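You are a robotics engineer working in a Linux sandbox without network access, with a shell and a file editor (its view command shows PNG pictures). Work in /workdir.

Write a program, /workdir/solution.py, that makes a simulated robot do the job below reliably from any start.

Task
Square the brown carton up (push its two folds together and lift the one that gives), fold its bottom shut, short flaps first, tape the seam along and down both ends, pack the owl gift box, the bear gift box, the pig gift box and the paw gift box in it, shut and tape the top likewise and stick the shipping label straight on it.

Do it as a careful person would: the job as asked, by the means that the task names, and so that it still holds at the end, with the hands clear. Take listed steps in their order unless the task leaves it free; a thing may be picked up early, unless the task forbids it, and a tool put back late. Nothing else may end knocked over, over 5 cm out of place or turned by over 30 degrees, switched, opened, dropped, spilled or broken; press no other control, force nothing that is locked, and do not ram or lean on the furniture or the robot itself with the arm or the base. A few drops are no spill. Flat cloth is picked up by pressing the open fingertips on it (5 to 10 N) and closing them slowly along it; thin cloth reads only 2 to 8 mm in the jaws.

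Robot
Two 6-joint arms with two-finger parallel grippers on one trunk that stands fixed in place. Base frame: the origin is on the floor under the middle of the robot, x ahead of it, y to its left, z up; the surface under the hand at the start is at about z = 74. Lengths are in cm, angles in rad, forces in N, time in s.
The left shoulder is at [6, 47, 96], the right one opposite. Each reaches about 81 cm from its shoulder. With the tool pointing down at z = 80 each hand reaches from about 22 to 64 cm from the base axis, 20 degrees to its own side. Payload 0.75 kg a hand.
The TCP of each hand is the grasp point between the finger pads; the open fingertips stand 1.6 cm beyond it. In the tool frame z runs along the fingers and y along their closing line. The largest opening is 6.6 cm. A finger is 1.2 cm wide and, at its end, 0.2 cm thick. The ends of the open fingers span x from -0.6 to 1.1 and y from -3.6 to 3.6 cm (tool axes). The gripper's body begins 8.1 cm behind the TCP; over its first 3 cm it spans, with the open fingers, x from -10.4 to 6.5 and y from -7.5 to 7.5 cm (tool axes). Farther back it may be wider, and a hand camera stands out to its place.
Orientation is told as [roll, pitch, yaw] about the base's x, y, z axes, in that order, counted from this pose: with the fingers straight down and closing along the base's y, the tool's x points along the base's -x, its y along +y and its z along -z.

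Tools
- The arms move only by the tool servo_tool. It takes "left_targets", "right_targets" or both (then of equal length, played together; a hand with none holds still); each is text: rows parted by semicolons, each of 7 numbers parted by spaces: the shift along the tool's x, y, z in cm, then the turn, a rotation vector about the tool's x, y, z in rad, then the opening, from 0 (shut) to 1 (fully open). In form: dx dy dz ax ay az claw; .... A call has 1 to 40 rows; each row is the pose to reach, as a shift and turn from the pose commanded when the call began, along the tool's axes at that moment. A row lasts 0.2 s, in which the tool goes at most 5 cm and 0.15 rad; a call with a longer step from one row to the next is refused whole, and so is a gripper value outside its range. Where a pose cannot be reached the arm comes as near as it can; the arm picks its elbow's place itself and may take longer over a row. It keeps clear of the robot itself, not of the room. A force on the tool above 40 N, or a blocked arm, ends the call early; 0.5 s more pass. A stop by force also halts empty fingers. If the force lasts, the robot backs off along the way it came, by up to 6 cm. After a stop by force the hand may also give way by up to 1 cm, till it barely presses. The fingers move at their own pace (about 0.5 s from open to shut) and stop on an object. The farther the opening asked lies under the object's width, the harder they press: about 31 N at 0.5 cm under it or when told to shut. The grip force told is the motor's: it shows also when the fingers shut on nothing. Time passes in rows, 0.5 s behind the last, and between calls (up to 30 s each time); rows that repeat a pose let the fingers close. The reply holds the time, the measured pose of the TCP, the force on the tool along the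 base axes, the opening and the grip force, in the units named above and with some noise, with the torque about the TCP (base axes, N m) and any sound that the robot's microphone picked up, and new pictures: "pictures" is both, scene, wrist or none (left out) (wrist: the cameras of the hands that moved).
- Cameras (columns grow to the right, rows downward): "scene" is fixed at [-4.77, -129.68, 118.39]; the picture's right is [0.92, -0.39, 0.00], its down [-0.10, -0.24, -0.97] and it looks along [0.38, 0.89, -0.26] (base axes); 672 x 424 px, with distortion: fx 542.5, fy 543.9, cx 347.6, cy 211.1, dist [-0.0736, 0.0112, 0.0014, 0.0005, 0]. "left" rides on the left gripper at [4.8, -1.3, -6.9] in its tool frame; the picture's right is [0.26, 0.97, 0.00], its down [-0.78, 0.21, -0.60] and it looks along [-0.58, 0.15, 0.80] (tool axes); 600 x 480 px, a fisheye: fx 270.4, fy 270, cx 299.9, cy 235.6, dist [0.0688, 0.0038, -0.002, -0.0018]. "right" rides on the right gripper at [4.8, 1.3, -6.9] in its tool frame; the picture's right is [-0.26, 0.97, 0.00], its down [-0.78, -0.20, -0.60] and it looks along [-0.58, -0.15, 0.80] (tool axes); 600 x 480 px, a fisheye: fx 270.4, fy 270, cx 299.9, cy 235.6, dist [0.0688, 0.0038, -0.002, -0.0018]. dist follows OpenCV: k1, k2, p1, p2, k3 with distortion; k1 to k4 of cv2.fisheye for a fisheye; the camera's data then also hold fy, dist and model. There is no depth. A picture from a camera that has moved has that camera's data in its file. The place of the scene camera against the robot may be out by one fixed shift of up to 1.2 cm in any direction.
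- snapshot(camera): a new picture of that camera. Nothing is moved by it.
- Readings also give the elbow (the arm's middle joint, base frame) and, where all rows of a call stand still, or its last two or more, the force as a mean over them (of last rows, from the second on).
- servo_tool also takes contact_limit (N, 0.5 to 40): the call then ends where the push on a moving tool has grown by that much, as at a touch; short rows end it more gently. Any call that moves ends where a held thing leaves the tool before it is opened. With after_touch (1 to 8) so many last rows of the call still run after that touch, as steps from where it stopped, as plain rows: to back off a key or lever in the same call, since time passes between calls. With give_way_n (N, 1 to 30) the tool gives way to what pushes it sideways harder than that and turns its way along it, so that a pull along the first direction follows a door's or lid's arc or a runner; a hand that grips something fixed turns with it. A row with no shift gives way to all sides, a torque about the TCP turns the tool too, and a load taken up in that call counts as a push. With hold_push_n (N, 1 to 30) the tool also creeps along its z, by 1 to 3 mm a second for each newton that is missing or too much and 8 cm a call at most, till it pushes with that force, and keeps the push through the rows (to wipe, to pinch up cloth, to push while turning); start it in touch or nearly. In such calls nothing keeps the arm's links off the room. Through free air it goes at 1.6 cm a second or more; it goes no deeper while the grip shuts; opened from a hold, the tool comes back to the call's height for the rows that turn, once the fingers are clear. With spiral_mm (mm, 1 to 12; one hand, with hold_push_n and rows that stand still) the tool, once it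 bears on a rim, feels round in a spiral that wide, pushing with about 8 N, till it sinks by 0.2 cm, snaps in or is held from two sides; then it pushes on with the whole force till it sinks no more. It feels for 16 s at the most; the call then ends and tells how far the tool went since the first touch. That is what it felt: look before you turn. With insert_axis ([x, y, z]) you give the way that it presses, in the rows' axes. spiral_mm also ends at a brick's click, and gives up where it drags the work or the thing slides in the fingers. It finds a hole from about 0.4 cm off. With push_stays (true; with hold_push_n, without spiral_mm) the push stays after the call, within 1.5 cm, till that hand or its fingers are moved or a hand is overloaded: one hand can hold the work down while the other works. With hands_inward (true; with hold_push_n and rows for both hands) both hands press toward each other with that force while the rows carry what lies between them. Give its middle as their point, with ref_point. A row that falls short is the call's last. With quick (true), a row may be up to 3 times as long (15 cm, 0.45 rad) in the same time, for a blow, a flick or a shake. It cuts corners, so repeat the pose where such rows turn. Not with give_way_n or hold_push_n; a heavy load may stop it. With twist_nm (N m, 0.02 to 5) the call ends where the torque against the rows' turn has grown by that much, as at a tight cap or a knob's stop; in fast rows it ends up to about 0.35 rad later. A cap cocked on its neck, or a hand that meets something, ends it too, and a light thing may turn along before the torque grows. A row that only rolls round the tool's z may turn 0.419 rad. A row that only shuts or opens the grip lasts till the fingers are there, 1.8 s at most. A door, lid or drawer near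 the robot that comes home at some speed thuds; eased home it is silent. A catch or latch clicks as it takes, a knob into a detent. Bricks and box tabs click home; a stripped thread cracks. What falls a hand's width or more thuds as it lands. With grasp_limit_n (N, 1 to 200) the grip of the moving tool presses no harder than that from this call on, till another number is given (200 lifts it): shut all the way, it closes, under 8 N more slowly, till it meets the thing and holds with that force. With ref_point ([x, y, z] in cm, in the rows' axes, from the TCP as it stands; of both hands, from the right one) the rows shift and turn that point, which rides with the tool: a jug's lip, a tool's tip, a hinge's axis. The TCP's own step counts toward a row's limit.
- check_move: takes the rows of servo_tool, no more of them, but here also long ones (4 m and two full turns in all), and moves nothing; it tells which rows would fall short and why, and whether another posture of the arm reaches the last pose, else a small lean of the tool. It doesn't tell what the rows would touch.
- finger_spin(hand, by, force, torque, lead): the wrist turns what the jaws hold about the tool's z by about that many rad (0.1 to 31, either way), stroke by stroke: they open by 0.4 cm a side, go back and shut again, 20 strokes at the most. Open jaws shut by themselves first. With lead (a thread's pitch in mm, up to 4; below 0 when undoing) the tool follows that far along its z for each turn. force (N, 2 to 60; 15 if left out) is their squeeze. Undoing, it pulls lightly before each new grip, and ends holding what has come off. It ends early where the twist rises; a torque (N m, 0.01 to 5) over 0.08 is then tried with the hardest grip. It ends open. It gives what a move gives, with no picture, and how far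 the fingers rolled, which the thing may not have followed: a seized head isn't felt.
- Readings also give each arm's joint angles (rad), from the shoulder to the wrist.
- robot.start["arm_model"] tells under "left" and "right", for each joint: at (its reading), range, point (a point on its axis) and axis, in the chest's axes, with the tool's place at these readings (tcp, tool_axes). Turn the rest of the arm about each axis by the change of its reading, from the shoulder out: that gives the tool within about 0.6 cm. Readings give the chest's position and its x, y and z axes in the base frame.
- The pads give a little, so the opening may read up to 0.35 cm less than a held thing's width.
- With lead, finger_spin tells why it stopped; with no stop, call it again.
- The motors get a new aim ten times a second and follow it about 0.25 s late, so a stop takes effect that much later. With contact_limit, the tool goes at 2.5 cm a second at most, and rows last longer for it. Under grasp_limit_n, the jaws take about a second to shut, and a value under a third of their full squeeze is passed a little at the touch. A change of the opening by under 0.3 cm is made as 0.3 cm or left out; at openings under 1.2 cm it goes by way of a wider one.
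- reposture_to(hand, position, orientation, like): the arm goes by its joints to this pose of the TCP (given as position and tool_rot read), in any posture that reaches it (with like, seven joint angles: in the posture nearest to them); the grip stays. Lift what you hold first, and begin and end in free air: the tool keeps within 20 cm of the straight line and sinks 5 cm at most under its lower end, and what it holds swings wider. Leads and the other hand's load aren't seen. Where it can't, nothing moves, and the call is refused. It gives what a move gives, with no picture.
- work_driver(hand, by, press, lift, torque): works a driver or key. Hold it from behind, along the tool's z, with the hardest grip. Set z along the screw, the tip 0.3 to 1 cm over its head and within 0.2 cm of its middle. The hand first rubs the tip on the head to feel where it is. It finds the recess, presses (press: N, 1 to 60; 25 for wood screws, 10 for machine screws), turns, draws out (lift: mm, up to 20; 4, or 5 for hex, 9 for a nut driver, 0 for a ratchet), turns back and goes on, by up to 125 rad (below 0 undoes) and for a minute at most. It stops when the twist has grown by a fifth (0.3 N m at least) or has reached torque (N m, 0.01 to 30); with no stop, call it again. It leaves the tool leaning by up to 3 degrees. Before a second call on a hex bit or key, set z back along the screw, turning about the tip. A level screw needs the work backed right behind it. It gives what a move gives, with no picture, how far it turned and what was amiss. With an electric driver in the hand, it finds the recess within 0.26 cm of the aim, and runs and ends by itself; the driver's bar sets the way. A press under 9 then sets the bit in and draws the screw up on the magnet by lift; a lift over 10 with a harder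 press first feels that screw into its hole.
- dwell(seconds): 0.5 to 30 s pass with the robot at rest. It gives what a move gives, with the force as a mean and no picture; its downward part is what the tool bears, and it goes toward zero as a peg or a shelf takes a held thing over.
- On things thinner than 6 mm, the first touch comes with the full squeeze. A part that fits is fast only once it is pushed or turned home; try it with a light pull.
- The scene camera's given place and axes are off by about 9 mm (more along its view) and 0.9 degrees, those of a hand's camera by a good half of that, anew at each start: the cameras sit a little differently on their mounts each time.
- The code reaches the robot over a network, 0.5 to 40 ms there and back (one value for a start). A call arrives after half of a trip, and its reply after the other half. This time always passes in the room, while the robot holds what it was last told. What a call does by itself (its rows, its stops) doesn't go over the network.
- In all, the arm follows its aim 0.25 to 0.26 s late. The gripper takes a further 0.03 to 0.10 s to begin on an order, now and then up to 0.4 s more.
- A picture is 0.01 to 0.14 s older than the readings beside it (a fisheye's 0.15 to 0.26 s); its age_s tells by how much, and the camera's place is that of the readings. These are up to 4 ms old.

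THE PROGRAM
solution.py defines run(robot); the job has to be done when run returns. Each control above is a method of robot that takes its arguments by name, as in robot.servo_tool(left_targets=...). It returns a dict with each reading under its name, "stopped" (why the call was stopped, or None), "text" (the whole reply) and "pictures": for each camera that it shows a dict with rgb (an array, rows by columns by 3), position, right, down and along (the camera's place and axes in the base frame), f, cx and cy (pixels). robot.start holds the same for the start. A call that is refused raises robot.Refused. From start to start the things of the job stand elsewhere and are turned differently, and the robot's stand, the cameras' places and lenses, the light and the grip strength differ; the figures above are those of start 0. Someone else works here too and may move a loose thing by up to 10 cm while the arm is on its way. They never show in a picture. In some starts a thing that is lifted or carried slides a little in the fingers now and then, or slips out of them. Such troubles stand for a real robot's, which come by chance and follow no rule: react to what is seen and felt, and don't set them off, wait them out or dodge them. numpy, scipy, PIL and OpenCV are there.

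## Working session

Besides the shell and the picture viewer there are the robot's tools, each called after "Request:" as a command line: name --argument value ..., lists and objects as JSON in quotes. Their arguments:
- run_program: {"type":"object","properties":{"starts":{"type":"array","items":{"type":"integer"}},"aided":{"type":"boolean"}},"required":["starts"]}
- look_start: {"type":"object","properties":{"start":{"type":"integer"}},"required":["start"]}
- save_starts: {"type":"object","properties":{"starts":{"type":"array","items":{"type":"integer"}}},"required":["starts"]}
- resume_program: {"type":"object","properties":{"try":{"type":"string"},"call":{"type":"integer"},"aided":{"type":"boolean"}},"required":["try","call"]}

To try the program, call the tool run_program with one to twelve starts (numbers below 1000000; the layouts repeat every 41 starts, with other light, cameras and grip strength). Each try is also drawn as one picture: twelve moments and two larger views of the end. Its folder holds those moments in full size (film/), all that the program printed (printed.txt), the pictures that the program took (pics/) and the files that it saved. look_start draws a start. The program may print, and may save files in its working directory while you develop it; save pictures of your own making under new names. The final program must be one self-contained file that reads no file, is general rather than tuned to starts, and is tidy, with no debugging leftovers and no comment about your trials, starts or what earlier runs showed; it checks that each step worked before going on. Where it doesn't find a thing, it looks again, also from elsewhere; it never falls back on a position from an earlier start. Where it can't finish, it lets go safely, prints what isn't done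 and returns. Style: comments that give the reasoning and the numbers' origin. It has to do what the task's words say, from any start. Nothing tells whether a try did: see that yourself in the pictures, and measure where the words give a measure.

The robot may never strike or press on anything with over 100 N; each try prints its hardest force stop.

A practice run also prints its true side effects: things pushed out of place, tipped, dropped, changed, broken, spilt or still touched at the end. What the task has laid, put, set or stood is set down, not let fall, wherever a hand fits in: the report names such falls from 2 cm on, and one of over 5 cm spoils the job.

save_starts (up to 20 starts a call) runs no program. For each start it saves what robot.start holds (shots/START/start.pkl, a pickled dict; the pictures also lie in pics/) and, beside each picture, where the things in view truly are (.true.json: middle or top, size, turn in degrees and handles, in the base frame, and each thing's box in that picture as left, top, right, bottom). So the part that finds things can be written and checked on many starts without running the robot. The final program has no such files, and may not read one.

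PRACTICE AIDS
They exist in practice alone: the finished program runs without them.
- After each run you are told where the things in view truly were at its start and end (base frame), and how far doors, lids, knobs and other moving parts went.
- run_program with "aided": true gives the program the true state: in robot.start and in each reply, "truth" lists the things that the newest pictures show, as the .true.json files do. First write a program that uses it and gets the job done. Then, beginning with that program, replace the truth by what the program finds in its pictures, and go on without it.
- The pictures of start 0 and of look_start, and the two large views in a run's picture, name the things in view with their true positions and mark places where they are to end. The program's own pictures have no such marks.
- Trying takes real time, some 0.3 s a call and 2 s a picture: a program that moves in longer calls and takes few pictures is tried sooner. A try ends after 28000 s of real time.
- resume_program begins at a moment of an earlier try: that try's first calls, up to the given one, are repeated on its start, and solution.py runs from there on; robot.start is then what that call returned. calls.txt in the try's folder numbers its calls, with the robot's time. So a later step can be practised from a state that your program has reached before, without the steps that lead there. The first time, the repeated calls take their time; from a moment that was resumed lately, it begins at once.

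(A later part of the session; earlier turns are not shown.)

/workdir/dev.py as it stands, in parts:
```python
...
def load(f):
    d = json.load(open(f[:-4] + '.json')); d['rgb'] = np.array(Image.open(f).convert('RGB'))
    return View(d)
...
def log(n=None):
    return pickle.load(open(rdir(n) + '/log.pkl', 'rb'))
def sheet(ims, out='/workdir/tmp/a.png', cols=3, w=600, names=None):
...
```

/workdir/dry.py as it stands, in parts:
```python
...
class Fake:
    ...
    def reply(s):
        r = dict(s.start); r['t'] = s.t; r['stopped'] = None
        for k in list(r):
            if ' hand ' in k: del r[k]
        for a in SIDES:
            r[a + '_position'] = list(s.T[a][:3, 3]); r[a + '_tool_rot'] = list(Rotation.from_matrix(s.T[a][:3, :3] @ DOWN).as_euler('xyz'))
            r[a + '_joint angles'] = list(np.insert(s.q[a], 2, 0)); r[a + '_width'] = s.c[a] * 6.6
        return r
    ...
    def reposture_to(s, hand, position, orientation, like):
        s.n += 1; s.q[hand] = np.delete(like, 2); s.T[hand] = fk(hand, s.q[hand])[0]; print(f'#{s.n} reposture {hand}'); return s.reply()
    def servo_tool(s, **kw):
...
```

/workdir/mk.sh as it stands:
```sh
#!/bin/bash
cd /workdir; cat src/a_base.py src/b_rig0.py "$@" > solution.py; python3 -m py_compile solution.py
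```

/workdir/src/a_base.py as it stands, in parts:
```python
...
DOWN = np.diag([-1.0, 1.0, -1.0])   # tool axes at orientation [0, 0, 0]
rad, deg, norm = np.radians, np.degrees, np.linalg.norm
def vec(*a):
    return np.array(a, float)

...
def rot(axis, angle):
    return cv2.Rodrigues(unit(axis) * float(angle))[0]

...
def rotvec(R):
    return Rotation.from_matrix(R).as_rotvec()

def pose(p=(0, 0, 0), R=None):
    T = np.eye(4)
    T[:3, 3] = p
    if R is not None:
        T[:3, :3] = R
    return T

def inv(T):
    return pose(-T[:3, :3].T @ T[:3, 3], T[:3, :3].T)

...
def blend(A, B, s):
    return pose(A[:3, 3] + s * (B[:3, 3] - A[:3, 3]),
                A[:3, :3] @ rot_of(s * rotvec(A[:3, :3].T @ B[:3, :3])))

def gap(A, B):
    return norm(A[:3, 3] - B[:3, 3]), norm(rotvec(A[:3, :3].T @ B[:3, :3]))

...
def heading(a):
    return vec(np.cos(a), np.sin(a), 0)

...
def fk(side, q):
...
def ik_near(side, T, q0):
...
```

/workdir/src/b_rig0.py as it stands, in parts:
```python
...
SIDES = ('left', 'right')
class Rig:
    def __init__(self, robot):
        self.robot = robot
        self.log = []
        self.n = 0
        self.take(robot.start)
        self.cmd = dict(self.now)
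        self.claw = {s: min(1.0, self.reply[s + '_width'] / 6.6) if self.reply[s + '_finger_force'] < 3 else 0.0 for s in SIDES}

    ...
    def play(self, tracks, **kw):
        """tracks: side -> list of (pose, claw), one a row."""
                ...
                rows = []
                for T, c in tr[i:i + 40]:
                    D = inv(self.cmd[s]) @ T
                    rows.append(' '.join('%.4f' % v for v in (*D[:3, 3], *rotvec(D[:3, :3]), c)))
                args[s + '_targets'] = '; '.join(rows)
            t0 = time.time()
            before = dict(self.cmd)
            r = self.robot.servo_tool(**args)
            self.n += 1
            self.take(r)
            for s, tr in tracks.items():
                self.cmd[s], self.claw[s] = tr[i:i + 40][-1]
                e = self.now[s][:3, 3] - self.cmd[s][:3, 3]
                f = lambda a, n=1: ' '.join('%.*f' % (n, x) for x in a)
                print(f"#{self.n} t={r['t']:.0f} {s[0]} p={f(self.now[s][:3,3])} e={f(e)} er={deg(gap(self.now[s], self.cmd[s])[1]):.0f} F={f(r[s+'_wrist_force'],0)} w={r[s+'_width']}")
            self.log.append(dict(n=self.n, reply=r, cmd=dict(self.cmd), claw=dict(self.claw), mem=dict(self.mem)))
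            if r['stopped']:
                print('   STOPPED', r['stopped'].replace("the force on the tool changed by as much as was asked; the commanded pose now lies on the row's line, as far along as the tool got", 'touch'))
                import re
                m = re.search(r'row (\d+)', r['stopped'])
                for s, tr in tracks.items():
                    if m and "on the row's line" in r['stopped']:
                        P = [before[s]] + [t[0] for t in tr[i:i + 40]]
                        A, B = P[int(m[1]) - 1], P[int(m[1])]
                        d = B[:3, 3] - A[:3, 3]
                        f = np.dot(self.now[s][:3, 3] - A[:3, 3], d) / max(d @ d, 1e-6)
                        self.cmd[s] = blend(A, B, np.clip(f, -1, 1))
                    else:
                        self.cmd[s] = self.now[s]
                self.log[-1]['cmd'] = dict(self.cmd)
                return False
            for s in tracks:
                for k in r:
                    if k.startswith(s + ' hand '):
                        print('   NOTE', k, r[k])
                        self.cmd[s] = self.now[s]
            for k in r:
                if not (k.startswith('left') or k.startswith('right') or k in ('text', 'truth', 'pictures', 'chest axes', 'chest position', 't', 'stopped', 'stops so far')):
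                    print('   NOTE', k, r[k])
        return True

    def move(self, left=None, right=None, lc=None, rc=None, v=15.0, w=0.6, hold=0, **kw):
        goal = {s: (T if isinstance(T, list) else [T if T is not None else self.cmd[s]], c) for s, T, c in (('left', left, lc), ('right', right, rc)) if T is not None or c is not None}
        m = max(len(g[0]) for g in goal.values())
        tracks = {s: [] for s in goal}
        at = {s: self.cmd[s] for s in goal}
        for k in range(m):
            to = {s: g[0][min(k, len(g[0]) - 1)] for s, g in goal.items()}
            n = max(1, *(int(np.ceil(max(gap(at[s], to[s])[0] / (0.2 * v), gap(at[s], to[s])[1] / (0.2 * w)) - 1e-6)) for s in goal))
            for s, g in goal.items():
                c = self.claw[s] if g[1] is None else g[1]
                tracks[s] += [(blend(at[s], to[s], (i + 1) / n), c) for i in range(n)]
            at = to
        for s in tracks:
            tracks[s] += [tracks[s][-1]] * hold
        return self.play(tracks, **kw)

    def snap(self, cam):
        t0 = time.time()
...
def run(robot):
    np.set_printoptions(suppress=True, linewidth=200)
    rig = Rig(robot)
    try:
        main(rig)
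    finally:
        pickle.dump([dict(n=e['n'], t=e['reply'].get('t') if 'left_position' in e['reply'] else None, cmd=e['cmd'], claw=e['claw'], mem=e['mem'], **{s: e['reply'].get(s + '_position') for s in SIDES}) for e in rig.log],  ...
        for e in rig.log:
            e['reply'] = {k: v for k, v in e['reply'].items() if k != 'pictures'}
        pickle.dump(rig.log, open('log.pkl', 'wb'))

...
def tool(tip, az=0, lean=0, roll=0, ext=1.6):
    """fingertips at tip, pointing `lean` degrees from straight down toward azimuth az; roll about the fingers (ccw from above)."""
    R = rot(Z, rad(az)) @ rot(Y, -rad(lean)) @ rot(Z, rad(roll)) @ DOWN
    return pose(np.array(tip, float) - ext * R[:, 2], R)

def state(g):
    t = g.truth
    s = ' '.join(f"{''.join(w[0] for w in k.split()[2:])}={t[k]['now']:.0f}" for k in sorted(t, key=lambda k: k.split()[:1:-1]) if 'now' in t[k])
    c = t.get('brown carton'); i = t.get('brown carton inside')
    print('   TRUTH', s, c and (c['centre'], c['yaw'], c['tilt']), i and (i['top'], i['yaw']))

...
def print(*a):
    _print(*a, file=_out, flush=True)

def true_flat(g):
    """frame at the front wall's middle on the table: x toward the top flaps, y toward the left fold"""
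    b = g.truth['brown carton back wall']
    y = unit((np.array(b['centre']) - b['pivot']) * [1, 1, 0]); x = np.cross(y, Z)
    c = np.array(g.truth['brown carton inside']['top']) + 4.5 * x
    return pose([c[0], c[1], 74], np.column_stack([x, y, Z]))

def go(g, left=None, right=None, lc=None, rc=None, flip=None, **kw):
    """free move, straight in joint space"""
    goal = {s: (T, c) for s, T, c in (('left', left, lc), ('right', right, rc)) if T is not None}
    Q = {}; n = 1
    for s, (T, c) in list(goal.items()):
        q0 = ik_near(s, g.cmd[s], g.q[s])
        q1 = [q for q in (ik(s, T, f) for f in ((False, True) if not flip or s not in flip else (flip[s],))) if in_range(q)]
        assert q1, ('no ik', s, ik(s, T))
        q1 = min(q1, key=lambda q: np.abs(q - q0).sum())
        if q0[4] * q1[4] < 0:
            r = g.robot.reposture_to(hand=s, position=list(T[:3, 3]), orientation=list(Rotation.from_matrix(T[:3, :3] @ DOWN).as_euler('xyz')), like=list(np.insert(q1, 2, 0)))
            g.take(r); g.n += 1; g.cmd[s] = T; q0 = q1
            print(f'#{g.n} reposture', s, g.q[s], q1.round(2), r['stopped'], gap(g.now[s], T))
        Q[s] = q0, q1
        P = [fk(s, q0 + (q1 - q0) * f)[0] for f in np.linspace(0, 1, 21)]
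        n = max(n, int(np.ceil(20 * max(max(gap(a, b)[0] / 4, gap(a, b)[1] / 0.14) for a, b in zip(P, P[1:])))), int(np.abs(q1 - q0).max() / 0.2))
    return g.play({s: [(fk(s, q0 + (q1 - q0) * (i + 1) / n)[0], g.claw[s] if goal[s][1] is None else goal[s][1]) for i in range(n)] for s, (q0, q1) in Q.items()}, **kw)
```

```bash
cd /workdir && cat > tmp/t.py <<'E'
import sys; sys.path.insert(0,'/workdir')
from dev import *
np.set_printoptions(precision=1)
for n in (3,4,5,9,12):
    try: L=log(n)
    except Exception as e: print(e); continue
    prev={}
    for e in L:
        r=e['reply']
        if 'left_position' not in r: continue
        for s in ('left','right'):
            q=np.delete(r[s+'_joint angles'],2); qc=ik_near(s,e['cmd'][s],q)
            if qc is None: continue
            if s in prev and np.abs(qc-prev[s]).max()>1e-4:
                print(n,e['n'],s[0],'q',' '.join('%5.2f'%v for v in q),'| d',' '.join('%5.0f'%v for v in 1000*(qc-prev[s])),'| err',' '.join('%4.0f'%v for v in 1000*(q-qc)), 'S' if r['stopped'] else '')
            prev[s]=qc
E
python3 tmp/t.py
```

```text
3 3 r q -0.52  0.46  1.58  0.01  1.09 -0.00 | d     0   106   148     0  -254     0 | err   -4   -7   -5    9    7   -7 
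3 5 r q -0.12  0.18  2.03 -0.73  0.99  1.88 | d   404  -307   458  -743   -84  1886 | err   -1   18  -11   15   -7  -11 
3 7 r q -0.92  0.13  2.15  0.94  0.87 -1.90 | d  -808   -23    94  1671  -128 -3786 | err    3   -5   15   16   -0   -0 
3 9 r q -0.16  0.52  1.42 -0.44  1.62  2.34 | d   763   380  -725 -1377   759  4249 | err    1   -2    7    6   -8  -10 
3 11 r q -0.25  0.21  2.04  0.00  0.88 -0.26 | d  -100  -311   642   449  -754 -2613 | err    6   -2  -11    3    1   -1 
3 12 r q -0.26  0.45  2.09  0.01  0.59 -0.27 | d     0   346    37    -0  -383    -0 | err    1 -100   -2   10   90   -6 S
3 13 r q -0.26  0.45  2.09  0.01  0.59 -0.27 | d     1  -102     0    10    88    -5 | err   -0    2   -3    0    1   -1 
3 14 r q -0.26  0.22  2.06  0.01  0.88 -0.26 | d    -1  -244   -37   -10   294     5 | err    1   12   10    5   -1   -5 
4 5 r q -0.19  0.83  0.95 -0.38  1.50  1.93 | d    43   321  -599    28   604   740 | err   20  -79  133    4  -52   14 
4 9 r q -0.28  0.45  1.51 -0.22  0.95  0.69 | d   -75  -406   594   126  -537 -1044 | err   -0  -57  104   35  -63 -190 
4 10 r q -0.54  0.82  0.98  0.40  1.38 -1.68 | d  -279   312  -415   668   285 -2417 | err   19    1  -16  -11   84 -140 
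4 12 r q  0.05  0.09  2.11  1.12  0.26 -1.33 | d   643  -584   924   123 -1157   948 | err  -30 -141  192  585  119 -737 
4 14 l q  1.00  0.83  1.06  0.04  0.64 -0.59 | d   -82   320   294    38 -1240 -1673 | err   -1  -11    6   -2   13    1 
4 14 r q -0.49  0.37  1.95  0.43  1.20 -2.48 | d  -522   173     1   -11   979 -1725 | err  -47  -36   31  -98   77 -158 
4 15 l q  1.00  1.02  1.03  0.05  0.48 -0.60 | d     5   191   -23     7  -168    -5 | err   -6  -13   -1    2   14   -5 
4 15 r q -0.47  0.56  1.97  0.48  0.99 -2.58 | d    23   192    24    81  -191  -121 | err  -57  -42   31 -127   66 -137 
4 16 l q  1.01  1.08  0.92  0.03  0.53 -0.57 | d    14    53  -110   -21    57    31 | err  -14  -10   -3    5    8  -10 
4 16 r q -0.44  0.54  2.02  0.52  0.95 -2.57 | d    60   -18    40    39   -38    18 | err  -85  -40   44 -131   57 -152 
5 2 l q  0.94  1.02  1.09  0.57  0.44 -1.07 | d     5   189   -33   136  -139  -152 | err   -2   -3   -1  -11    6   13 
5 2 r q -0.41  0.58  1.93  0.59  0.93 -2.42 | d    26   181    27    65  -199  -105 | err    2   -7  -12    1    8    1 
5 3 l q  0.96  1.06  1.00  0.52  0.46 -1.01 | d    14    44   -86   -60    29    74 | err   -2   -6    1   -5   -2    4 
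5 3 r q -0.41  0.57  1.95  0.61  0.90 -2.42 | d    36   -11    25    23   -23    11 | err  -34   -5  -19   -7    6   -5 
5 4 r q -0.27  0.44  2.02  0.47  0.84 -2.18 | d   115  -160    63  -155   -56   243 | err   -2   20   -9   13    3  -11 
5 5 r q  0.00  0.21  2.03  0.11  0.93 -1.64 | d   269  -224    -3  -349    80   536 | err   -2   16   -1    3    4   -6 
5 6 r q  0.45  0.24  1.83 -0.25  1.20 -1.01 | d   451    50  -212  -361   287   622 | err   -1   -6    9   -2   -6   -0 
5 7 r q  0.26  0.18  1.92 -0.28  1.13 -1.18 | d  -197   -81   117   -29   -81  -170 | err    2   20  -12    1    5    4 
9 2 l q  0.81  0.89  1.04 -0.01  1.21 -0.83 | d     2    86    36    -7  -125     8 | err    0    2   -4   -0    2   -0 S
9 2 r q  0.37  0.36  1.99  0.02  0.70 -1.15 | d    13    72    12    21  -165    -6 | err   -1    1   -3   -0    2    0 S
9 3 l q  0.81  0.95  1.06 -0.01  1.12 -0.82 | d     2    65    14     4   -76    -3 | err    1    1    0   -4  -15    5 S
9 4 r q  0.37  0.37  1.99  0.02  0.70 -1.14 | d     4     4    -2    -1    -0     4 | err    2    2   -8   -1    0    1 S
9 5 l q  0.81  0.96  1.03  0.00  1.15 -0.83 | d     8    16   -33     0    17     8 | err   -4  -10    8    3   -4  -10 
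9 5 r q  0.39  0.37  1.98  0.01  0.71 -1.11 | d    29    13   -22    -4     9    31 | err   -8  -10    9   -7   -2    1 
9 6 r q  0.40  0.34  1.96  0.01  0.78 -1.11 | d     0   -56   -16    -1    72     2 | err   -3   15    7   -5   -4   -1 
9 7 l q  0.82  0.97  1.01  0.00  1.16 -0.82 | d     7    14   -28     0    14     7 | err   -9  -11   13    3   -6   -9 
9 7 r q  0.40  0.34  1.96  0.05  0.77 -1.14 | d     0     1     0    45   -16   -32 | err   -3   14    4   -7    5    2 
9 8 l q  0.82  0.99  0.98  0.00  1.18 -0.81 | d     6    15   -30     0    15     6 | err  -13   -9   10    2   -3   -5 
9 8 r q  0.40  0.34  1.96  0.11  0.76 -1.18 | d     0     2     0    47   -16   -34 | err   -3   12    4   -1    6   -5 
9 9 l q  0.83  1.00  0.95 -0.00  1.19 -0.81 | d     6    15   -31     0    16     6 | err  -13  -10   12    0   -4   -4 
9 9 r q  0.40  0.34  1.96  0.15  0.74 -1.22 | d     0     2     0    48   -15   -36 | err   -3   10    4   -4    2   -3 
9 10 l q  0.83  1.02  0.92 -0.00  1.21 -0.80 | d     6    16   -33     0    16     6 | err  -14  -10   12    0   -5   -7 
9 10 r q  0.40  0.34  1.96  0.20  0.72 -1.25 | d     0     3     0    50   -15   -38 | err   -3    7    3   -5    1   -4 
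9 11 l q  0.84  1.03  0.88 -0.00  1.22 -0.80 | d     6    17   -34     0    17     6 | err  -15  -13   14    0   -5   -6 
9 11 r q  0.40  0.34  1.96  0.25  0.72 -1.29 | d     0     4     0    52   -14   -40 | err   -4    4    3   -8   10   -2 
12 2 l q  1.34  1.09  0.88 -0.74  0.96  0.47 | d     0   107   -63   -23   -31    39 | err  -23 -215  277   67   35  154 
12 2 r q  0.67 -0.04  2.57 -1.08  0.19  3.01 | d    99  -185  -114  1368  -155 -1588 | err   -2    3   -2   -1   -3   -7 
12 3 l q  1.34  1.09  0.88 -0.74  0.96  0.47 | d     0   -68    45    12    16   -20 | err  -23 -147  232   53   17  174 
12 3 r q  0.66 -0.04  2.57 -1.07  0.18  3.01 | d   -99   330   109  1589  -654 -1353 | err   88 -328 -109 -1573  645 1345 
12 4 l q  1.31  1.12  0.84 -0.73  0.94  0.44 | d   -41    58  -102    31     3   -73 | err  -16 -175  296   27   -3  208 
12 4 r q  0.66 -0.04  2.57 -1.07  0.18  3.01 | d    90  -329  -108 -1578   647  1353 | err   -1    1   -1   -2   -1   -7 
12 5 l q  1.31  1.15  0.80 -0.75  0.93  0.44 | d    -3    61   -55    -2    -6     2 | err  -13 -209  312   10   -6  212 
12 6 r q  0.65 -0.04  2.57 -1.10  0.18  3.01 | d  -159   354    24  1542  -588 -1388 | err  149 -345  -25 -1572  582 1379 
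12 7 r q  0.63 -0.03  2.57 -1.09  0.17  3.00 | d    -0   -81    -4 -3033   735  3025 | err  129 -255  -22 1478 -158 -1648 
12 8 r q  0.62 -0.02  2.57 -1.08  0.17  3.01 | d    58  -198   -42   848  -118  -822 | err   54  -52   20  637  -44 -825 
```

```bash
cd /workdir && cat > exp/e8.py <<'E'
def main(g):
    rng = np.random.default_rng(1)
    for pl, pr in (([38, 15, 100], [38, -35, 100]), ([48, 8, 92], [30, -47, 105])):
        go(g, left=tool(pl, -40, 20, 0), right=tool(pr, 20, 20, 0))
        q0 = {s: ik_near(s, g.cmd[s], g.q[s]) for s in SIDES}
        q = dict(q0)
        for k in range(40):
            amp = [0.06, 0.02, 0.008, 0.0][k % 4]
            n = [3, 8][k // 4 % 2]
            tr = {}
            for s in SIDES:
                q1 = q[s] + amp * rng.uniform(-1, 1, 6) + (0.5 * (q0[s] - q[s]) if k % 4 == 0 else 0)
                tr[s] = [(fk(s, q[s] + (q1 - q[s]) * (i + 1) / n)[0], 1) for i in range(n)]
                q[s] = q1
            g.play(tr)
E
./mk.sh exp/e8.py && python3 dry.py 16
```

```text
dry end 82 calls 132 s
```

Request:
run_program --starts '[16,0]' --aided true

```text
start 16: the program ran to its end; ended at 135 s after 82 calls; force stops 0; side effects: none; picture: runs/014_start16/film.png
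truly, at the start (base frame, cm): brown carton middle [40.6, -7.4, 74.2], turned -103.0 degrees; owl gift box middle [35.8, 28.1, 76.1], turned -113.0 degrees; brown carton inside top [36.3, -6.4, 82.3], turned -103.0 degrees; bear gift box middle [26.8, 28.5, 75.6], turned -78.0 degrees; pig gift box middle [41.0, 12.7, 75.7], turned -110.0 degrees; paw gift box middle [31.7, 13.2, 75.4], turned -90.0 degrees; shipping label middle [48.9, 24.8, 81.5], turned -59.0 degrees; label feeder middle [51.1, 26.2, 77.7], turned -59.0 degrees; brown carton left bottom flap middle [32.8, -2.5, 74.8], turned to 0.0 degrees (shut 90.0, open 0.0); brown carton front bottom flap middle [31.7, -5.4, 74.2], turned to 0.0 degrees (shut 90.0, open 0.0); brown carton back bottom flap middle [28.1, -20.9, 75.1], turned to 0.0 degrees (shut 90.0, open 0.0); brown carton left wall middle [41.3, -4.5, 74.8], turned to 2.0 degrees (shut 90.0, open 0.0); brown carton right bottom flap middle [27.8, -23.9, 74.5], turned to -0.0 degrees (shut 90.0, open 0.0); brown carton back wall middle [37.0, -23.0, 75.1], turned to 178.0 degrees (shut 90.0, open 0.0); brown carton right wall middle [36.3, -26.0, 74.5], turned to 2.0 degrees (shut 90.0, open 0.0); brown carton left top flap middle [49.8, -6.5, 74.8], turned to 0.0 degrees (shut 90.0, open 0.0)
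truly, at the end (base frame, cm): brown carton middle [40.6, -7.4, 74.2], turned -103.0 degrees; owl gift box middle [35.8, 28.1, 76.1], turned -113.0 degrees; brown carton inside top [36.3, -6.4, 82.3], turned -103.0 degrees; bear gift box middle [26.8, 28.5, 75.6], turned -78.0 degrees; pig gift box middle [41.0, 12.7, 75.7], turned -110.0 degrees; paw gift box middle [31.7, 13.2, 75.4], turned -90.0 degrees; shipping label middle [48.9, 24.8, 81.5], turned -59.0 degrees; label feeder middle [51.1, 26.2, 77.7], turned -59.0 degrees; brown carton left wall middle [41.3, -4.5, 74.8], turned to 2.0 degrees (shut 90.0, open 0.0); brown carton left top flap middle [49.8, -6.5, 74.8], turned to 0.0 degrees (shut 90.0, open 0.0); brown carton front top flap middle [49.5, -9.5, 74.2], turned to 0.0 degrees (shut 90.0, open 0.0); brown carton left bottom flap middle [32.8, -2.5, 74.8], turned to 0.0 degrees (shut 90.0, open 0.0); brown carton front bottom flap middle [31.7, -5.4, 74.2], turned to 0.0 degrees (shut 90.0, open 0.0); brown carton back wall middle [37.0, -23.0, 75.1], turned to 178.0 degrees (shut 90.0, open 0.0); brown carton back top flap middle [45.9, -25.1, 75.1], turned to 0.0 degrees (shut 90.0, open 0.0); red tape gun middle [50.6, -44.0, 76.9], turned 6.0 degrees
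truly, parts that move: brown carton left bottom flap turns from 90 (shut) to 0 (open) degrees: 0 at the start, 0 to 0 on the way, 0 at the end; brown carton front bottom flap turns from 90 (shut) to 0 (open) degrees: 0 at the start, 0 to 0 on the way, 0 at the end; brown carton back bottom flap turns from 90 (shut) to 0 (open) degrees: 0 at the start, 0 to 0 on the way, 0 at the end; brown carton left wall turns from 90 (shut) to 0 (open) degrees: 2 at the start, 2 to 2 on the way, 2 at the end; brown carton right bottom flap turns from 90 (shut) to 0 (open) degrees: -0 at the start, -0 to -0 on the way, -0 at the end; brown carton back wall turns from 90 (shut) to 0 (open) degrees: 178 at the start, 178 to 178 on the way, 178 at the end; brown carton right wall turns from 90 (shut) to 0 (open) degrees: 2 at the start, 2 to 2 on the way, 2 at the end; brown carton left top flap turns from 90 (shut) to 0 (open) degrees: 0 at the start, 0 to 0 on the way, 0 at the end

start 0: the program ran to its end; ended at 135 s after 82 calls; force stops 0; side effects: none; picture: runs/014_start0/film.png
truly, at the start (base frame, cm): owl gift box middle [43.1, 8.4, 76.1], turned -102.0 degrees; brown carton inside top [37.0, -23.0, 82.3], turned -90.0 degrees; bear gift box middle [34.1, 15.7, 75.6], turned -117.0 degrees; pig gift box middle [29.8, 4.2, 75.7], turned 160.0 degrees; paw gift box middle [34.9, -8.5, 75.4], turned 88.0 degrees; shipping label middle [53.5, 1.5, 81.5], turned -90.0 degrees; brown carton back wall middle [41.5, -39.0, 75.1], turned to 178.0 degrees (shut 90.0, open 0.0); brown carton right wall middle [41.5, -42.0, 74.5], turned to 2.0 degrees (shut 90.0, open 0.0); brown carton back bottom flap middle [32.4, -39.0, 75.1], turned to 0.0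 degrees (shut 90.0, open 0.0); brown carton back top flap middle [50.6, -39.0, 75.1], turned to 0.0 degrees (shut 90.0, open 0.0); brown carton right bottom flap middle [32.8, -42.0, 74.5], turned to -0.0 degrees (shut 90.0, open 0.0); brown carton right top flap middle [50.2, -42.0, 74.5], turned to -0.0 degrees (shut 90.0, open 0.0); brown carton front bottom flap middle [32.4, -23.0, 74.2], turned to 0.0 degrees (shut 90.0, open 0.0); brown carton left wall middle [41.5, -20.0, 74.8], turned to 2.0 degrees (shut 90.0, open 0.0); brown carton front top flap middle [50.6, -23.0, 74.2], turned to 0.0 degrees (shut 90.0, open 0.0); brown carton left bottom flap middle [32.8, -20.0, 74.8], turned to 0.0 degrees (shut 90.0, open 0.0)
truly, at the end (base frame, cm): owl gift box middle [43.1, 8.4, 76.1], turned -102.0 degrees; brown carton inside top [37.0, -23.0, 82.3], turned -90.0 degrees; bear gift box middle [34.1, 15.7, 75.6], turned -117.0 degrees; pig gift box middle [29.8, 4.2, 75.7], turned 160.0 degrees; paw gift box middle [34.9, -8.5, 75.4], turned 88.0 degrees; shipping label middle [53.5, 1.5, 81.5], turned -90.0 degrees; label feeder middle [56.1, 1.5, 77.7], turned -90.0 degrees; brown carton back bottom flap middle [32.4, -39.0, 75.1], turned to 0.0 degrees (shut 90.0, open 0.0); brown carton right bottom flap middle [32.8, -42.0, 74.5], turned to -0.0 degrees (shut 90.0, open 0.0); brown carton left top flap middle [50.2, -20.0, 74.8], turned to 0.0 degrees (shut 90.0, open 0.0); picket fence middle [47.0, 41.0, 75.9], turned -90.0 degrees; brown carton left wall middle [41.5, -20.0, 74.8], turned to 2.0 degrees (shut 90.0, open 0.0); brown carton back wall middle [41.5, -39.0, 75.1], turned to 178.0 degrees (shut 90.0, open 0.0); brown carton right wall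 middle [41.5, -42.0, 74.5], turned to 2.0 degrees (shut 90.0, open 0.0); picket fence middle [39.5, 42.5, 75.9], turned -90.0 degrees; brown carton front top flap middle [50.6, -23.0, 74.2], turned to 0.0 degrees (shut 90.0, open 0.0)
truly, parts that move: brown carton back wall turns from 90 (shut) to 0 (open) degrees: 178 at the start, 178 to 178 on the way, 178 at the end; brown carton right wall turns from 90 (shut) to 0 (open) degrees: 2 at the start, 2 to 2 on the way, 2 at the end; brown carton back bottom flap turns from 90 (shut) to 0 (open) degrees: 0 at the start, 0 to 0 on the way, 0 at the end; brown carton back top flap turns from 90 (shut) to 0 (open) degrees: 0 at the start, 0 to 0 on the way, 0 at the end; brown carton right bottom flap turns from 90 (shut) to 0 (open) degrees: -0 at the start, -0 to -0 on the way, -0 at the end; brown carton right top flap turns from 90 (shut) to 0 (open) degrees: -0 at the start, -0 to -0 on the way, -0 at the end; brown carton front bottom flap turns from 90 (shut) to 0 (open) degrees: 0 at the start, 0 to 0 on the way, 0 at the end; brown carton left wall turns from 90 (shut) to 0 (open) degrees: 2 at the start, 2 to 2 on the way, 2 at the end
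```

```bash
cd /workdir && cat > tmp/t.py <<'E'
import sys; sys.path.insert(0,'/workdir')
from dev import *
np.set_printoptions(precision=1)
ims=[]
for d in ('014_start16','014_start0'):
    L=pickle.load(open(f'/workdir/runs/{d}/log.pkl','rb'))
    for s in ('left','right'):
        Q=np.array([np.delete(e['reply'][s+'_joint angles'],2) for e in L]); C=np.array([ik_near(s,e['cmd'][s],q) for e,q in zip(L,Q)])
        for j in range(6):
            im=np.full((240,240,3),255,np.uint8)
            for k in range(-6,7): 
                cv2.line(im,(120+k*20,0),(120+k*20,240),(200,)*3 if k else (0,0,0)); cv2.line(im,(0,120+k*40),(240,120+k*40),(200,)*3 if k else (0,0,0))
            for i in range(1,len(Q)):
                x=(C[i,j]-Q[i-1,j])*1000; y=(Q[i,j]-C[i,j])*1000
                cv2.circle(im,(int(120+2*x),int(120-4*y)),2,(255,0,0) if i<42 else (0,0,255),-1)
            ims.append(im)
sheet(ims,cols=6,w=240)
E
python3 tmp/t.py
```

```text
(no output)
```

View /workdir/tmp/a.png

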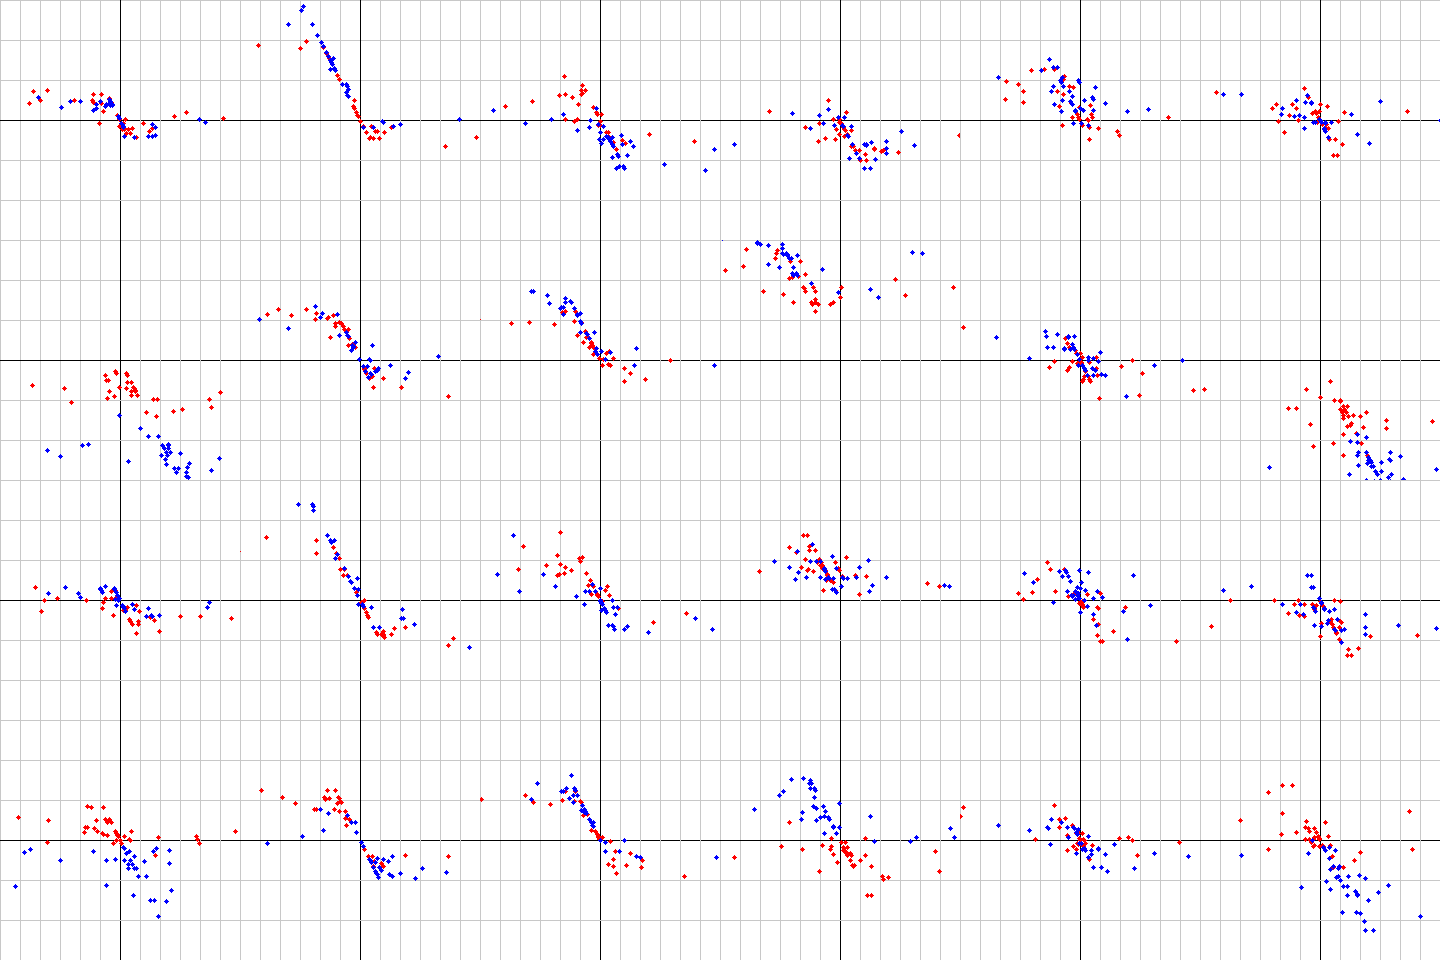

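```bash
cd /workdir && cat > tmp/t.py <<'E'
import sys; sys.path.insert(0,'/workdir')
from dev import *
np.set_printoptions(precision=3)
for n in range(0,40,3):
    s=pickle.load(open(f'shots/{n}/start.pkl','rb')); print(n,s['left_tool_rot'],s['right_tool_rot'],s['left_position'],s['right_position'])
L=pickle.load(open(f'/workdir/runs/014_start0/log.pkl','rb'))
s='left'; p=None
for e in L[1:22]:
    r=e['reply']; q=np.delete(r[s+'_joint angles'],2); c=ik_near(s,e['cmd'][s],q)
    T=pose(r[s + '_position'], Rotation.from_euler('xyz', r[s + '_tool_rot']).as_matrix() @ DOWN); q2=ik_near(s,T,q)
    if p is not None: print(' '.join('%4.0f'%v for v in 1000*(c-p[1])),'|',' '.join('%4.0f'%v for v in 1000*(q-p[0])),'|',' '.join('%4.0f'%v for v in 1000*(q-c)),'|',' '.join('%4.0f'%v for v in 1000*(q2-q)), r[s+'_wrist_force'])
    p=q,c
E
python3 tmp/t.py
```

```text
0 [0.014, 0.009, -0.005] [-0.005, 0.015, 0.002] [28.56, 3.83, 107.34] [40.41, -38.67, 102.24]
3 [0.014, 0.007, -0.003] [-0.012, 0.011, 0.003] [27.59, 8.59, 107.79] [32.67, -13.2, 100.58]
6 [0.012, 0.013, -0.004] [-0.016, 0.009, 0.003] [35.63, 21.81, 105.64] [27.0, -10.11, 105.67]
9 [0.014, 0.007, -0.005] [-0.007, 0.014, 0.004] [28.33, 5.47, 107.16] [37.54, -34.69, 98.48]
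12 [0.016, 0.007, -0.005] [-0.002, 0.014, 0.002] [28.65, 3.05, 104.44] [41.91, -38.28, 98.25]
15 [0.012, 0.012, -0.005] [-0.011, 0.01, 0.004] [33.37, 11.22, 98.11] [31.81, -15.13, 104.45]
18 [0.014, 0.012, -0.003] [-0.017, 0.008, 0.005] [33.09, 12.22, 104.4] [27.34, -8.99, 105.72]
21 [0.011, 0.011, -0.004] [-0.014, 0.009, 0.004] [33.04, 12.24, 104.96] [32.22, -14.33, 102.5]
24 [0.016, 0.007, -0.004] [-0.012, 0.008, 0.004] [27.56, 8.65, 105.87] [37.08, -19.11, 98.32]
27 [0.014, 0.01, -0.003] [-0.012, 0.009, 0.007] [31.26, 16.45, 106.8] [27.69, -8.02, 107.74]
30 [0.014, 0.011, -0.004] [-0.005, 0.016, 0.003] [34.02, 9.07, 100.6] [45.52, -30.34, 99.2]
33 [0.011, 0.012, -0.003] [-0.014, 0.009, 0.005] [35.3, 22.31, 105.84] [27.47, -8.83, 106.41]
36 [0.016, 0.012, -0.004] [-0.009, 0.012, 0.004] [28.27, 5.34, 104.0] [41.87, -28.42, 98.24]
39 [0.007, 0.014, -0.002] [-0.014, 0.011, 0.002] [43.51, 27.72, 100.46] [34.6, -6.6, 97.84]
  -7   12   -8   -2  -15   -4 |   -2   16  -15    0   -7   -5 |    2   -7    6    6    9   -2 |   -1   -1    1    2   -1   -1 [-2.0, 1.9, -1.1]
   7    4    1   -4   -5    8 |    0    2   -2   -1   -7    0 |   -5   -9    4    9    8  -10 |    0   -2    4   -1   -2    2 [-2.0, 1.5, -0.3]
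   0    0    0    0    0    0 |    0    0    0    0    0    0 |   -5   -9    4    9    8  -10 |    0   -2    4   -1   -2    2 [-1.5, 2.1, 0.0]
 -43    4   47   10  -16   39 |  -38    3   40    7  -19   40 |   -0   -9   -3    5    4   -9 |    1   -2    3   -3   -2    3 [0.0, -0.1, 0.0]
  -9  -20    6    9   13   -9 |  -11    0    7   14    3   -9 |   -2   10   -2   11   -6   -9 |   -0   -2    2   -0    1    1 [2.3, -1.9, -0.6]
   6   -1    1   -8    3    7 |    0    0    7   -2    0    2 |   -8   12    3   16   -9  -14 |    1   -2    2    0   -1    1 [2.9, -1.6, 0.3]
   0    0    0    0    0    0 |    0    0    0    0    0    0 |   -8   12    3   16   -9  -14 |    1   -2    2    0   -1    1 [3.1, -3.0, -0.3]
 -25  -10  -16   -3   40  -24 |  -17  -10   -3  -11   38  -14 |   -0   12   17    8  -10   -4 |   -0   -2    2    1    0    0 [0.2, -0.7, -1.6]
  20  -10  -10  -17  -10   11 |   12   -7  -18  -12    0    2 |   -8   15    9   13   -1  -12 |    1   -3    4    2   -2    0 [0.0, 0.2, -2.0]
   1    5    4   -2   -1   -2 |    4   -2    0   -3   -1    5 |   -5    8    5   12   -1   -5 |   -1   -1    4   -0   -2   -0 [0.9, -1.3, -0.7]
   0    0    0    0    0    0 |    0    0    0    0    0    0 |   -5    8    5   12   -1   -5 |   -1   -1    4   -0   -2   -0 [1.3, -1.2, 0.2]
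  25   16  -15   13   10  -50 |   26    0  -14    7   12  -45 |   -4   -8    6    6    2   -0 |   -2   -1    3    1   -3   -1 [-1.1, 2.2, -0.3]
 -12   -4  -11   14   -4   19 |   -9    0   -9   14   -5    7 |   -1   -4    8    6    1  -12 |    0   -1    3   -0   -3    1 [-0.6, 0.4, -1.2]
  -5    8    4   -2    2   -2 |   -2    3    0   -6    1   10 |    2   -9    4    2   -0   -0 |    0   -1    4    0   -2    0 [-2.0, 2.1, -0.9]
   0    0    0    0    0    0 |    0    0    0    0    0    0 |    2   -9    4    2   -0   -0 |    0   -1    4   -1   -2    3 [-1.7, 0.6, -0.1]
   4    3  -37  -38  -13    6 |   -1    4  -33  -33  -10    0 |   -3   -8    8    7    2   -6 |    0   -2    3   -0   -0    1 [-1.7, 1.9, 0.1]
  14    9    4   -8   11  -10 |   12   10    0   -8    7   -5 |   -5   -7    4    8   -2   -1 |    1   -2    3   -2   -2   -0 [-1.3, 1.0, -0.7]
  -7   -5    3    1   -5    7 |    0    0    0    0   -2    0 |    2   -2    1    6    1   -8 |   -1   -2    3   -1   -3    2 [-0.8, 1.1, -0.7]
   0    0    0    0    0    0 |   -2    0    0    0    0    0 |    0   -2    1    6    1   -8 |    0   -2    3   -0   -3    1 [-1.0, 0.4, 0.2]
 -31  -49  -14    3  -23  -21 |  -31  -31   -7    1  -22  -14 |    0   16    7    4    2   -1 |   -1   -1    2    1   -2   -1 [1.3, -0.9, -1.2]
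```

```bash
cd /workdir && python3 - <<'E'
s=open('src/b_rig0.py').read()
a=s.index('class Rig:'); b=s.index('    def move(self')
new='''import re
STICK = vec(0.004, 0.011, 0.007, 0.005, 0.005, 0.005)
SAG = vec(0, 0.004, 0.002, 0, 0, 0)
class Rig:
    mem = {}
    def __init__(self, robot):
        self.robot = robot
        self.log = []
        self.n = 0
        self.take(robot.start)
        self.cmd = {s: pose(self.now[s][:3, 3] + 0.5 * Z, DOWN) for s in SIDES}
        self.sent = dict(self.cmd)
        self.lag = {s: np.zeros(6) for s in SIDES}
        self.claw = {s: min(1.0, self.reply[s + '_width'] / 6.6) if self.reply[s + '_finger_force'] < 3 else 0.0 for s in SIDES}
        if robot.start['t'] > 0:
            import glob
            for f in sorted(glob.glob('/workdir/runs/*/cmds.pkl'))[::-1]:
                hit = [e for e in pickle.load(open(f, 'rb')) if e['t'] is not None and 'sent' in e and abs(e['t'] - robot.start['t']) < 0.35 and all(norm(np.array(e[s]) - self.now[s][:3, 3]) < 0.15 for s in SIDES)]
                if hit:
                    h = hit[-1]
                    self.cmd, self.sent, self.lag, self.claw, self.mem = h['cmd'], h['sent'], h['lag'], h['claw'], h['mem']
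                    print('restored', f, h['n'])
                    break
            else:
                print('NOT RESTORED')

    def take(self, r):
        self.reply = r
        self.now = {s: pose(r[s + '_position'], Rotation.from_euler('xyz', r[s + '_tool_rot']).as_matrix() @ DOWN) for s in SIDES}
        self.q = {s: np.delete(r[s + '_joint angles'], 2) for s in SIDES}
        self.truth = {t['name']: t for t in (r.get('truth') or [])} if not isinstance(r.get('truth'), dict) else {t['name']: t for t in r['truth']['things']}

    def note(self, r):
        self.n += 1
        self.log.append(dict(n=self.n, reply=r, cmd=dict(self.cmd), sent=dict(self.sent), lag=dict(self.lag), claw=dict(self.claw), mem=dict(self.mem)))

    def reposture(self, s, T, q):
        r = self.robot.reposture_to(hand=s, position=list(T[:3, 3]), orientation=list(Rotation.from_matrix(T[:3, :3] @ DOWN).as_euler('xyz')), like=list(np.insert(q, 2, 0)))
        self.take(r); self.cmd[s] = self.sent[s] = T; self.lag[s] = np.zeros(6); self.note(r)
        print(f'#{self.n} reposture', s, (self.q[s] - q).round(2), r['stopped'], np.round(gap(self.now[s], T), 2))

    def play(self, tracks, **kw):
        """tracks: side -> list of (pose, claw), one a row."""
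        n = len(next(iter(tracks.values())))
        pics = kw.pop('pictures', None)
        for i in range(0, n, 40):
            args = dict(kw)
            if pics and i + 40 >= n:
                args['pictures'] = pics
            plan = {}
            for s, tr in tracks.items():
                rows = []
                plan[s] = [(self.cmd[s], self.sent[s], self.lag[s], self.claw[s])]
                q, lag = ik_near(s, self.cmd[s], self.q[s]), self.lag[s]
                for T, c in tr[i:i + 40]:
                    q1 = ik_near(s, T, q)
                    lag = np.clip(lag + (q1 - q) / 0.004, -1, 1)
                    q = q1
                    S = fk(s, q + STICK * lag - SAG)[0]
                    plan[s].append((T, S, lag, c))
                    D = inv(self.sent[s]) @ S
                    rows.append(' '.join('%.4f' % v for v in (*D[:3, 3], *rotvec(D[:3, :3]), c)))
                args[s + '_targets'] = '; '.join(rows)
            r = self.robot.servo_tool(**args)
            self.take(r)
            short = [k for k in r if ' hand ' in k]
            for s in tracks:
                self.cmd[s], self.sent[s], self.lag[s], self.claw[s] = plan[s][-1]
                m = re.search(r'row (\\d+)', r['stopped'] or '')
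                if m and "on the row's line" in r['stopped']:
                    A, B = plan[s][int(m[1]) - 1], plan[s][int(m[1])]
                    d = B[1][:3, 3] - A[1][:3, 3]
                    f = np.clip(np.dot(self.now[s][:3, 3] - A[1][:3, 3], d) / max(d @ d, 1e-6), 0, 1)
                    self.sent[s] = self.cmd[s] = blend(A[1], B[1], f); self.lag[s] = SAG / STICK
                elif r['stopped'] or short:
                    self.cmd[s] = self.sent[s] = self.now[s]; self.lag[s] = SAG / STICK
                e = self.now[s][:3, 3] - self.cmd[s][:3, 3]
                f = lambda a, n=1: ' '.join('%.*f' % (n, x) for x in a)
                print(f"#{self.n + 1} t={r['t']:.0f} {s[0]} p={f(self.now[s][:3,3])} e={f(e)} er={deg(gap(self.now[s], self.cmd[s])[1]):.0f} F={f(r[s+'_wrist_force'],0)} w={r[s+'_width']}")
            self.note(r)
            for k in r:
                if k in short or not (k.startswith('left') or k.startswith('right') or k in ('text', 'truth', 'pictures', 'chest axes', 'chest position', 't', 'stopped', 'stops so far')):
                    print('   NOTE', k, r[k])
            if r['stopped']:
                print('   STOPPED', r['stopped'].replace("the force on the tool changed by as much as was asked; the commanded pose now lies on the row's line, as far along as the tool got", 'touch'))
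                return False
        return True

'''
s=s[:a]+new+s[b:]
s=s.replace("""        self.n += 1
        self.log.append(dict(n=self.n, reply=r, cmd=dict(self.cmd), claw=dict(self.claw), mem=dict(self.mem)))
        tr = r""","""        self.note(r)
        tr = r""")
s=s.replace("cmd=e['cmd'], claw","cmd=e['cmd'], sent=e['sent'], lag=e['lag'], claw")
a=s.index("            r = g.robot.reposture_to"); b=s.index("        Q[s] = q0, q1")
s=s[:a]+"            g.reposture(s, T, q1); q0 = q1\n"+s[b:]
s=s.replace("gap(a, b)[0] / 4, gap(a, b)[1] / 0.14","gap(a, b)[0] / 3.3, gap(a, b)[1] / 0.105").replace("w=0.6, hold","w=0.5, hold")
s=s.replace("={t[k]['now']:.0f}","={t[k]['now']:.1f}")
open('src/b_rig0.py','w').write(s)
E
cat > exp/e9.py <<'E'
def main(g):
    C = g.mem['C'] = true_flat(g)
    def P(p, az, lean, claw, roll):
        R = rot(Z, rad(az)) @ rot(Y, -rad(lean)) @ rot(Z, rad(roll)) @ DOWN
        out = R[:, 1] * np.sign(-R[2, 1])
        return C @ pose(np.array(p) - 1.6 * R[:, 2] - 3.3 * claw * out - R[:, 0] * 0.25, R)
    L = lambda *p: P(p, 0, 30, 0, -90)
    R = lambda *p: P(p, 90, 45, 0.7, -90)
    go(g, left=L(-14.5, 0, 3), right=R(-3.5, -28.5, 3), lc=0, rc=0.7)
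    g.move(left=L(-14.5, 0, -1.5), contact_limit=4)
    zl = g.now['left'][2, 3] - L(0, 0, 0)[2, 3]
    g.move(right=R(-3.5, -28.5, -1.5), contact_limit=4)
    zr = g.now['right'][2, 3] - R(0, 0, 0)[2, 3]
    print('touch', zl, zr); g.mem['z'] = zl, zr
    g.move(left=L(-14.5, 0, zl + 2), right=R(-3.5, -28.5, zr + 2), v=5)
    g.move(left=L(-14.2, 0, zl + 0.9), right=R(-3.5, -28.3, zr + 0.5), v=2)
    g.move(left=L(-12.2, 0, zl + 0.9), v=2, pictures='wrist'); state(g)
    g.move(left=L(-12.1, 0, zl - 1.0), v=2, pictures='wrist'); state(g)
    g.move(right=R(-3.5, -26.2, zr + 0.6), v=2, pictures='wrist'); state(g)
    for z, y in ((2, -26.0), (7, -24.5)):
        g.move(right=R(-3.5, y, zr + z), v=3, pictures='both'); state(g)
E
./mk.sh exp/e9.py && python3 dry.py 16 -v
```

```text
#1 rows=20 {'left stand': (-2.21, 19)} ('l', [1.38, 0.8, 1.4, -0.65, 0.83, -0.02]) ('r', [-0.04, 0.28, 2.59, 1.49, 0.75, -1.2])
#2 rows=2 {'left stand': (-4.42, 0)} ('l', [1.38, 0.89, 1.39, -0.7, 0.76, 0.06])
#3 rows=2 {} ('r', [-0.04, 0.51, 2.55, 1.68, 0.76, -1.46])
#4 rows=2 {'left stand': (-4.47, 1)} ('l', [1.38, 0.84, 1.4, -0.68, 0.79, 0.03]) ('r', [-0.04, 0.41, 2.58, 1.6, 0.75, -1.35])
#5 rows=4 {'left stand': (-3.7, 0)} ('l', [1.37, 0.89, 1.38, -0.7, 0.76, 0.05]) ('r', [-0.03, 0.5, 2.55, 1.67, 0.76, -1.44])
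#6 rows=5 {'left stand': (-2.84, 0)} ('l', [1.33, 0.92, 1.33, -0.67, 0.77, -0.01])
#7 rows=5 {'left stand': (-1.83, 0), 'left table': (0.8, 4)} ('l', [1.33, 0.96, 1.31, -0.7, 0.74, 0.02])
#8 rows=6 {} ('r', [0.06, 0.49, 2.54, 1.75, 0.74, -1.41])
#9 rows=3 {} ('r', [0.07, 0.41, 2.56, 1.69, 0.73, -1.33])
#10 rows=9 {} ('r', [0.14, 0.2, 2.55, 1.51, 0.71, -1.01])
dry end 10 calls 17 s
```

```bash
cd /workdir && cat > tmp/lay.py <<'E'
import sys; sys.path.insert(0,'/workdir')
from dev import *
ims=[]
S=2.1
def px(p): return (int((55-p[1])*S),int((80-p[0])*S))
def rect(im,c,sz,yaw,col):
    R=rot(Z,rad(yaw))[:2,:2]; P=[px(np.array(c[:2])+R@(np.array(sz[:2])*k/2)) for k in ([1,1],[1,-1],[-1,-1],[-1,1])]
    cv2.polylines(im,[np.array(P)],True,col,1,cv2.LINE_AA)
for n in range(40):
    T={}
    for f in glob.glob(f'/workdir/shots/{n}/pics/*.true.json'):
        for t in json.load(open(f))['things']: T[t['name']]=t
    im=np.full((int(70*S),int(140*S),3),255,np.uint8); im[-1]=0; im[:,-1]=0
    cv2.line(im,px((18,60)),px((18,-60)),(0,0,0)); cv2.line(im,px((18,0)),px((80,0)),(200,200,200)); cv2.line(im,px((40,60)),px((40,-90)),(200,200,200))
    cv2.circle(im,px((6,47)),int(60*S),(200,200,255)); cv2.circle(im,px((6,-47)),int(60*S),(200,200,255))
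    for k,t in T.items():
        if 'gift' in k: rect(im,t['centre'],t['size'],t['yaw'],(0,150,0))
        elif k=='shipping label': rect(im,t['centre'],t['size'],t['yaw'],(0,0,255)); rect(im,np.array(t['centre'])+2.6*heading(rad(t['yaw']+90)),[12,11.8],t['yaw'],(0,0,0))
        elif 'gun' in k:
            h=np.array(t['handles'][0] if 'handles' in t else t['centre']); R=rot(Z,rad(t['yaw']))
            cv2.line(im,px(h+R@[-6,0,0]),px(h+R@[7,0,0]),(255,0,0),3); cv2.circle(im,px(h+R@[12.6,2.45,0]),int(5.5*S),(255,0,0)); cv2.circle(im,px(h+R@[23.4,-3.3,0]),3,(255,0,0))
        elif k=='brown carton inside':
            R=rot(Z,rad(t['yaw']+90)); c=np.array(t['top'])+R@[4.5,-8,0]; rect(im,c,[26,38],t['yaw']+90,(150,90,0))
        elif 'carton' not in k and 'size' in t and 'centre' in t and 'feeder' not in k: rect(im,t['centre'],t['size'],t.get('yaw',0),(150,150,150))
    cv2.putText(im,str(n),(3,im.shape[0]-4),0,.45,(0,0,0))
    ims.append(im)
sheet(ims,cols=5,w=ims[0].shape[1])
E
python3 tmp/lay.py
```

```text
(no output)
```

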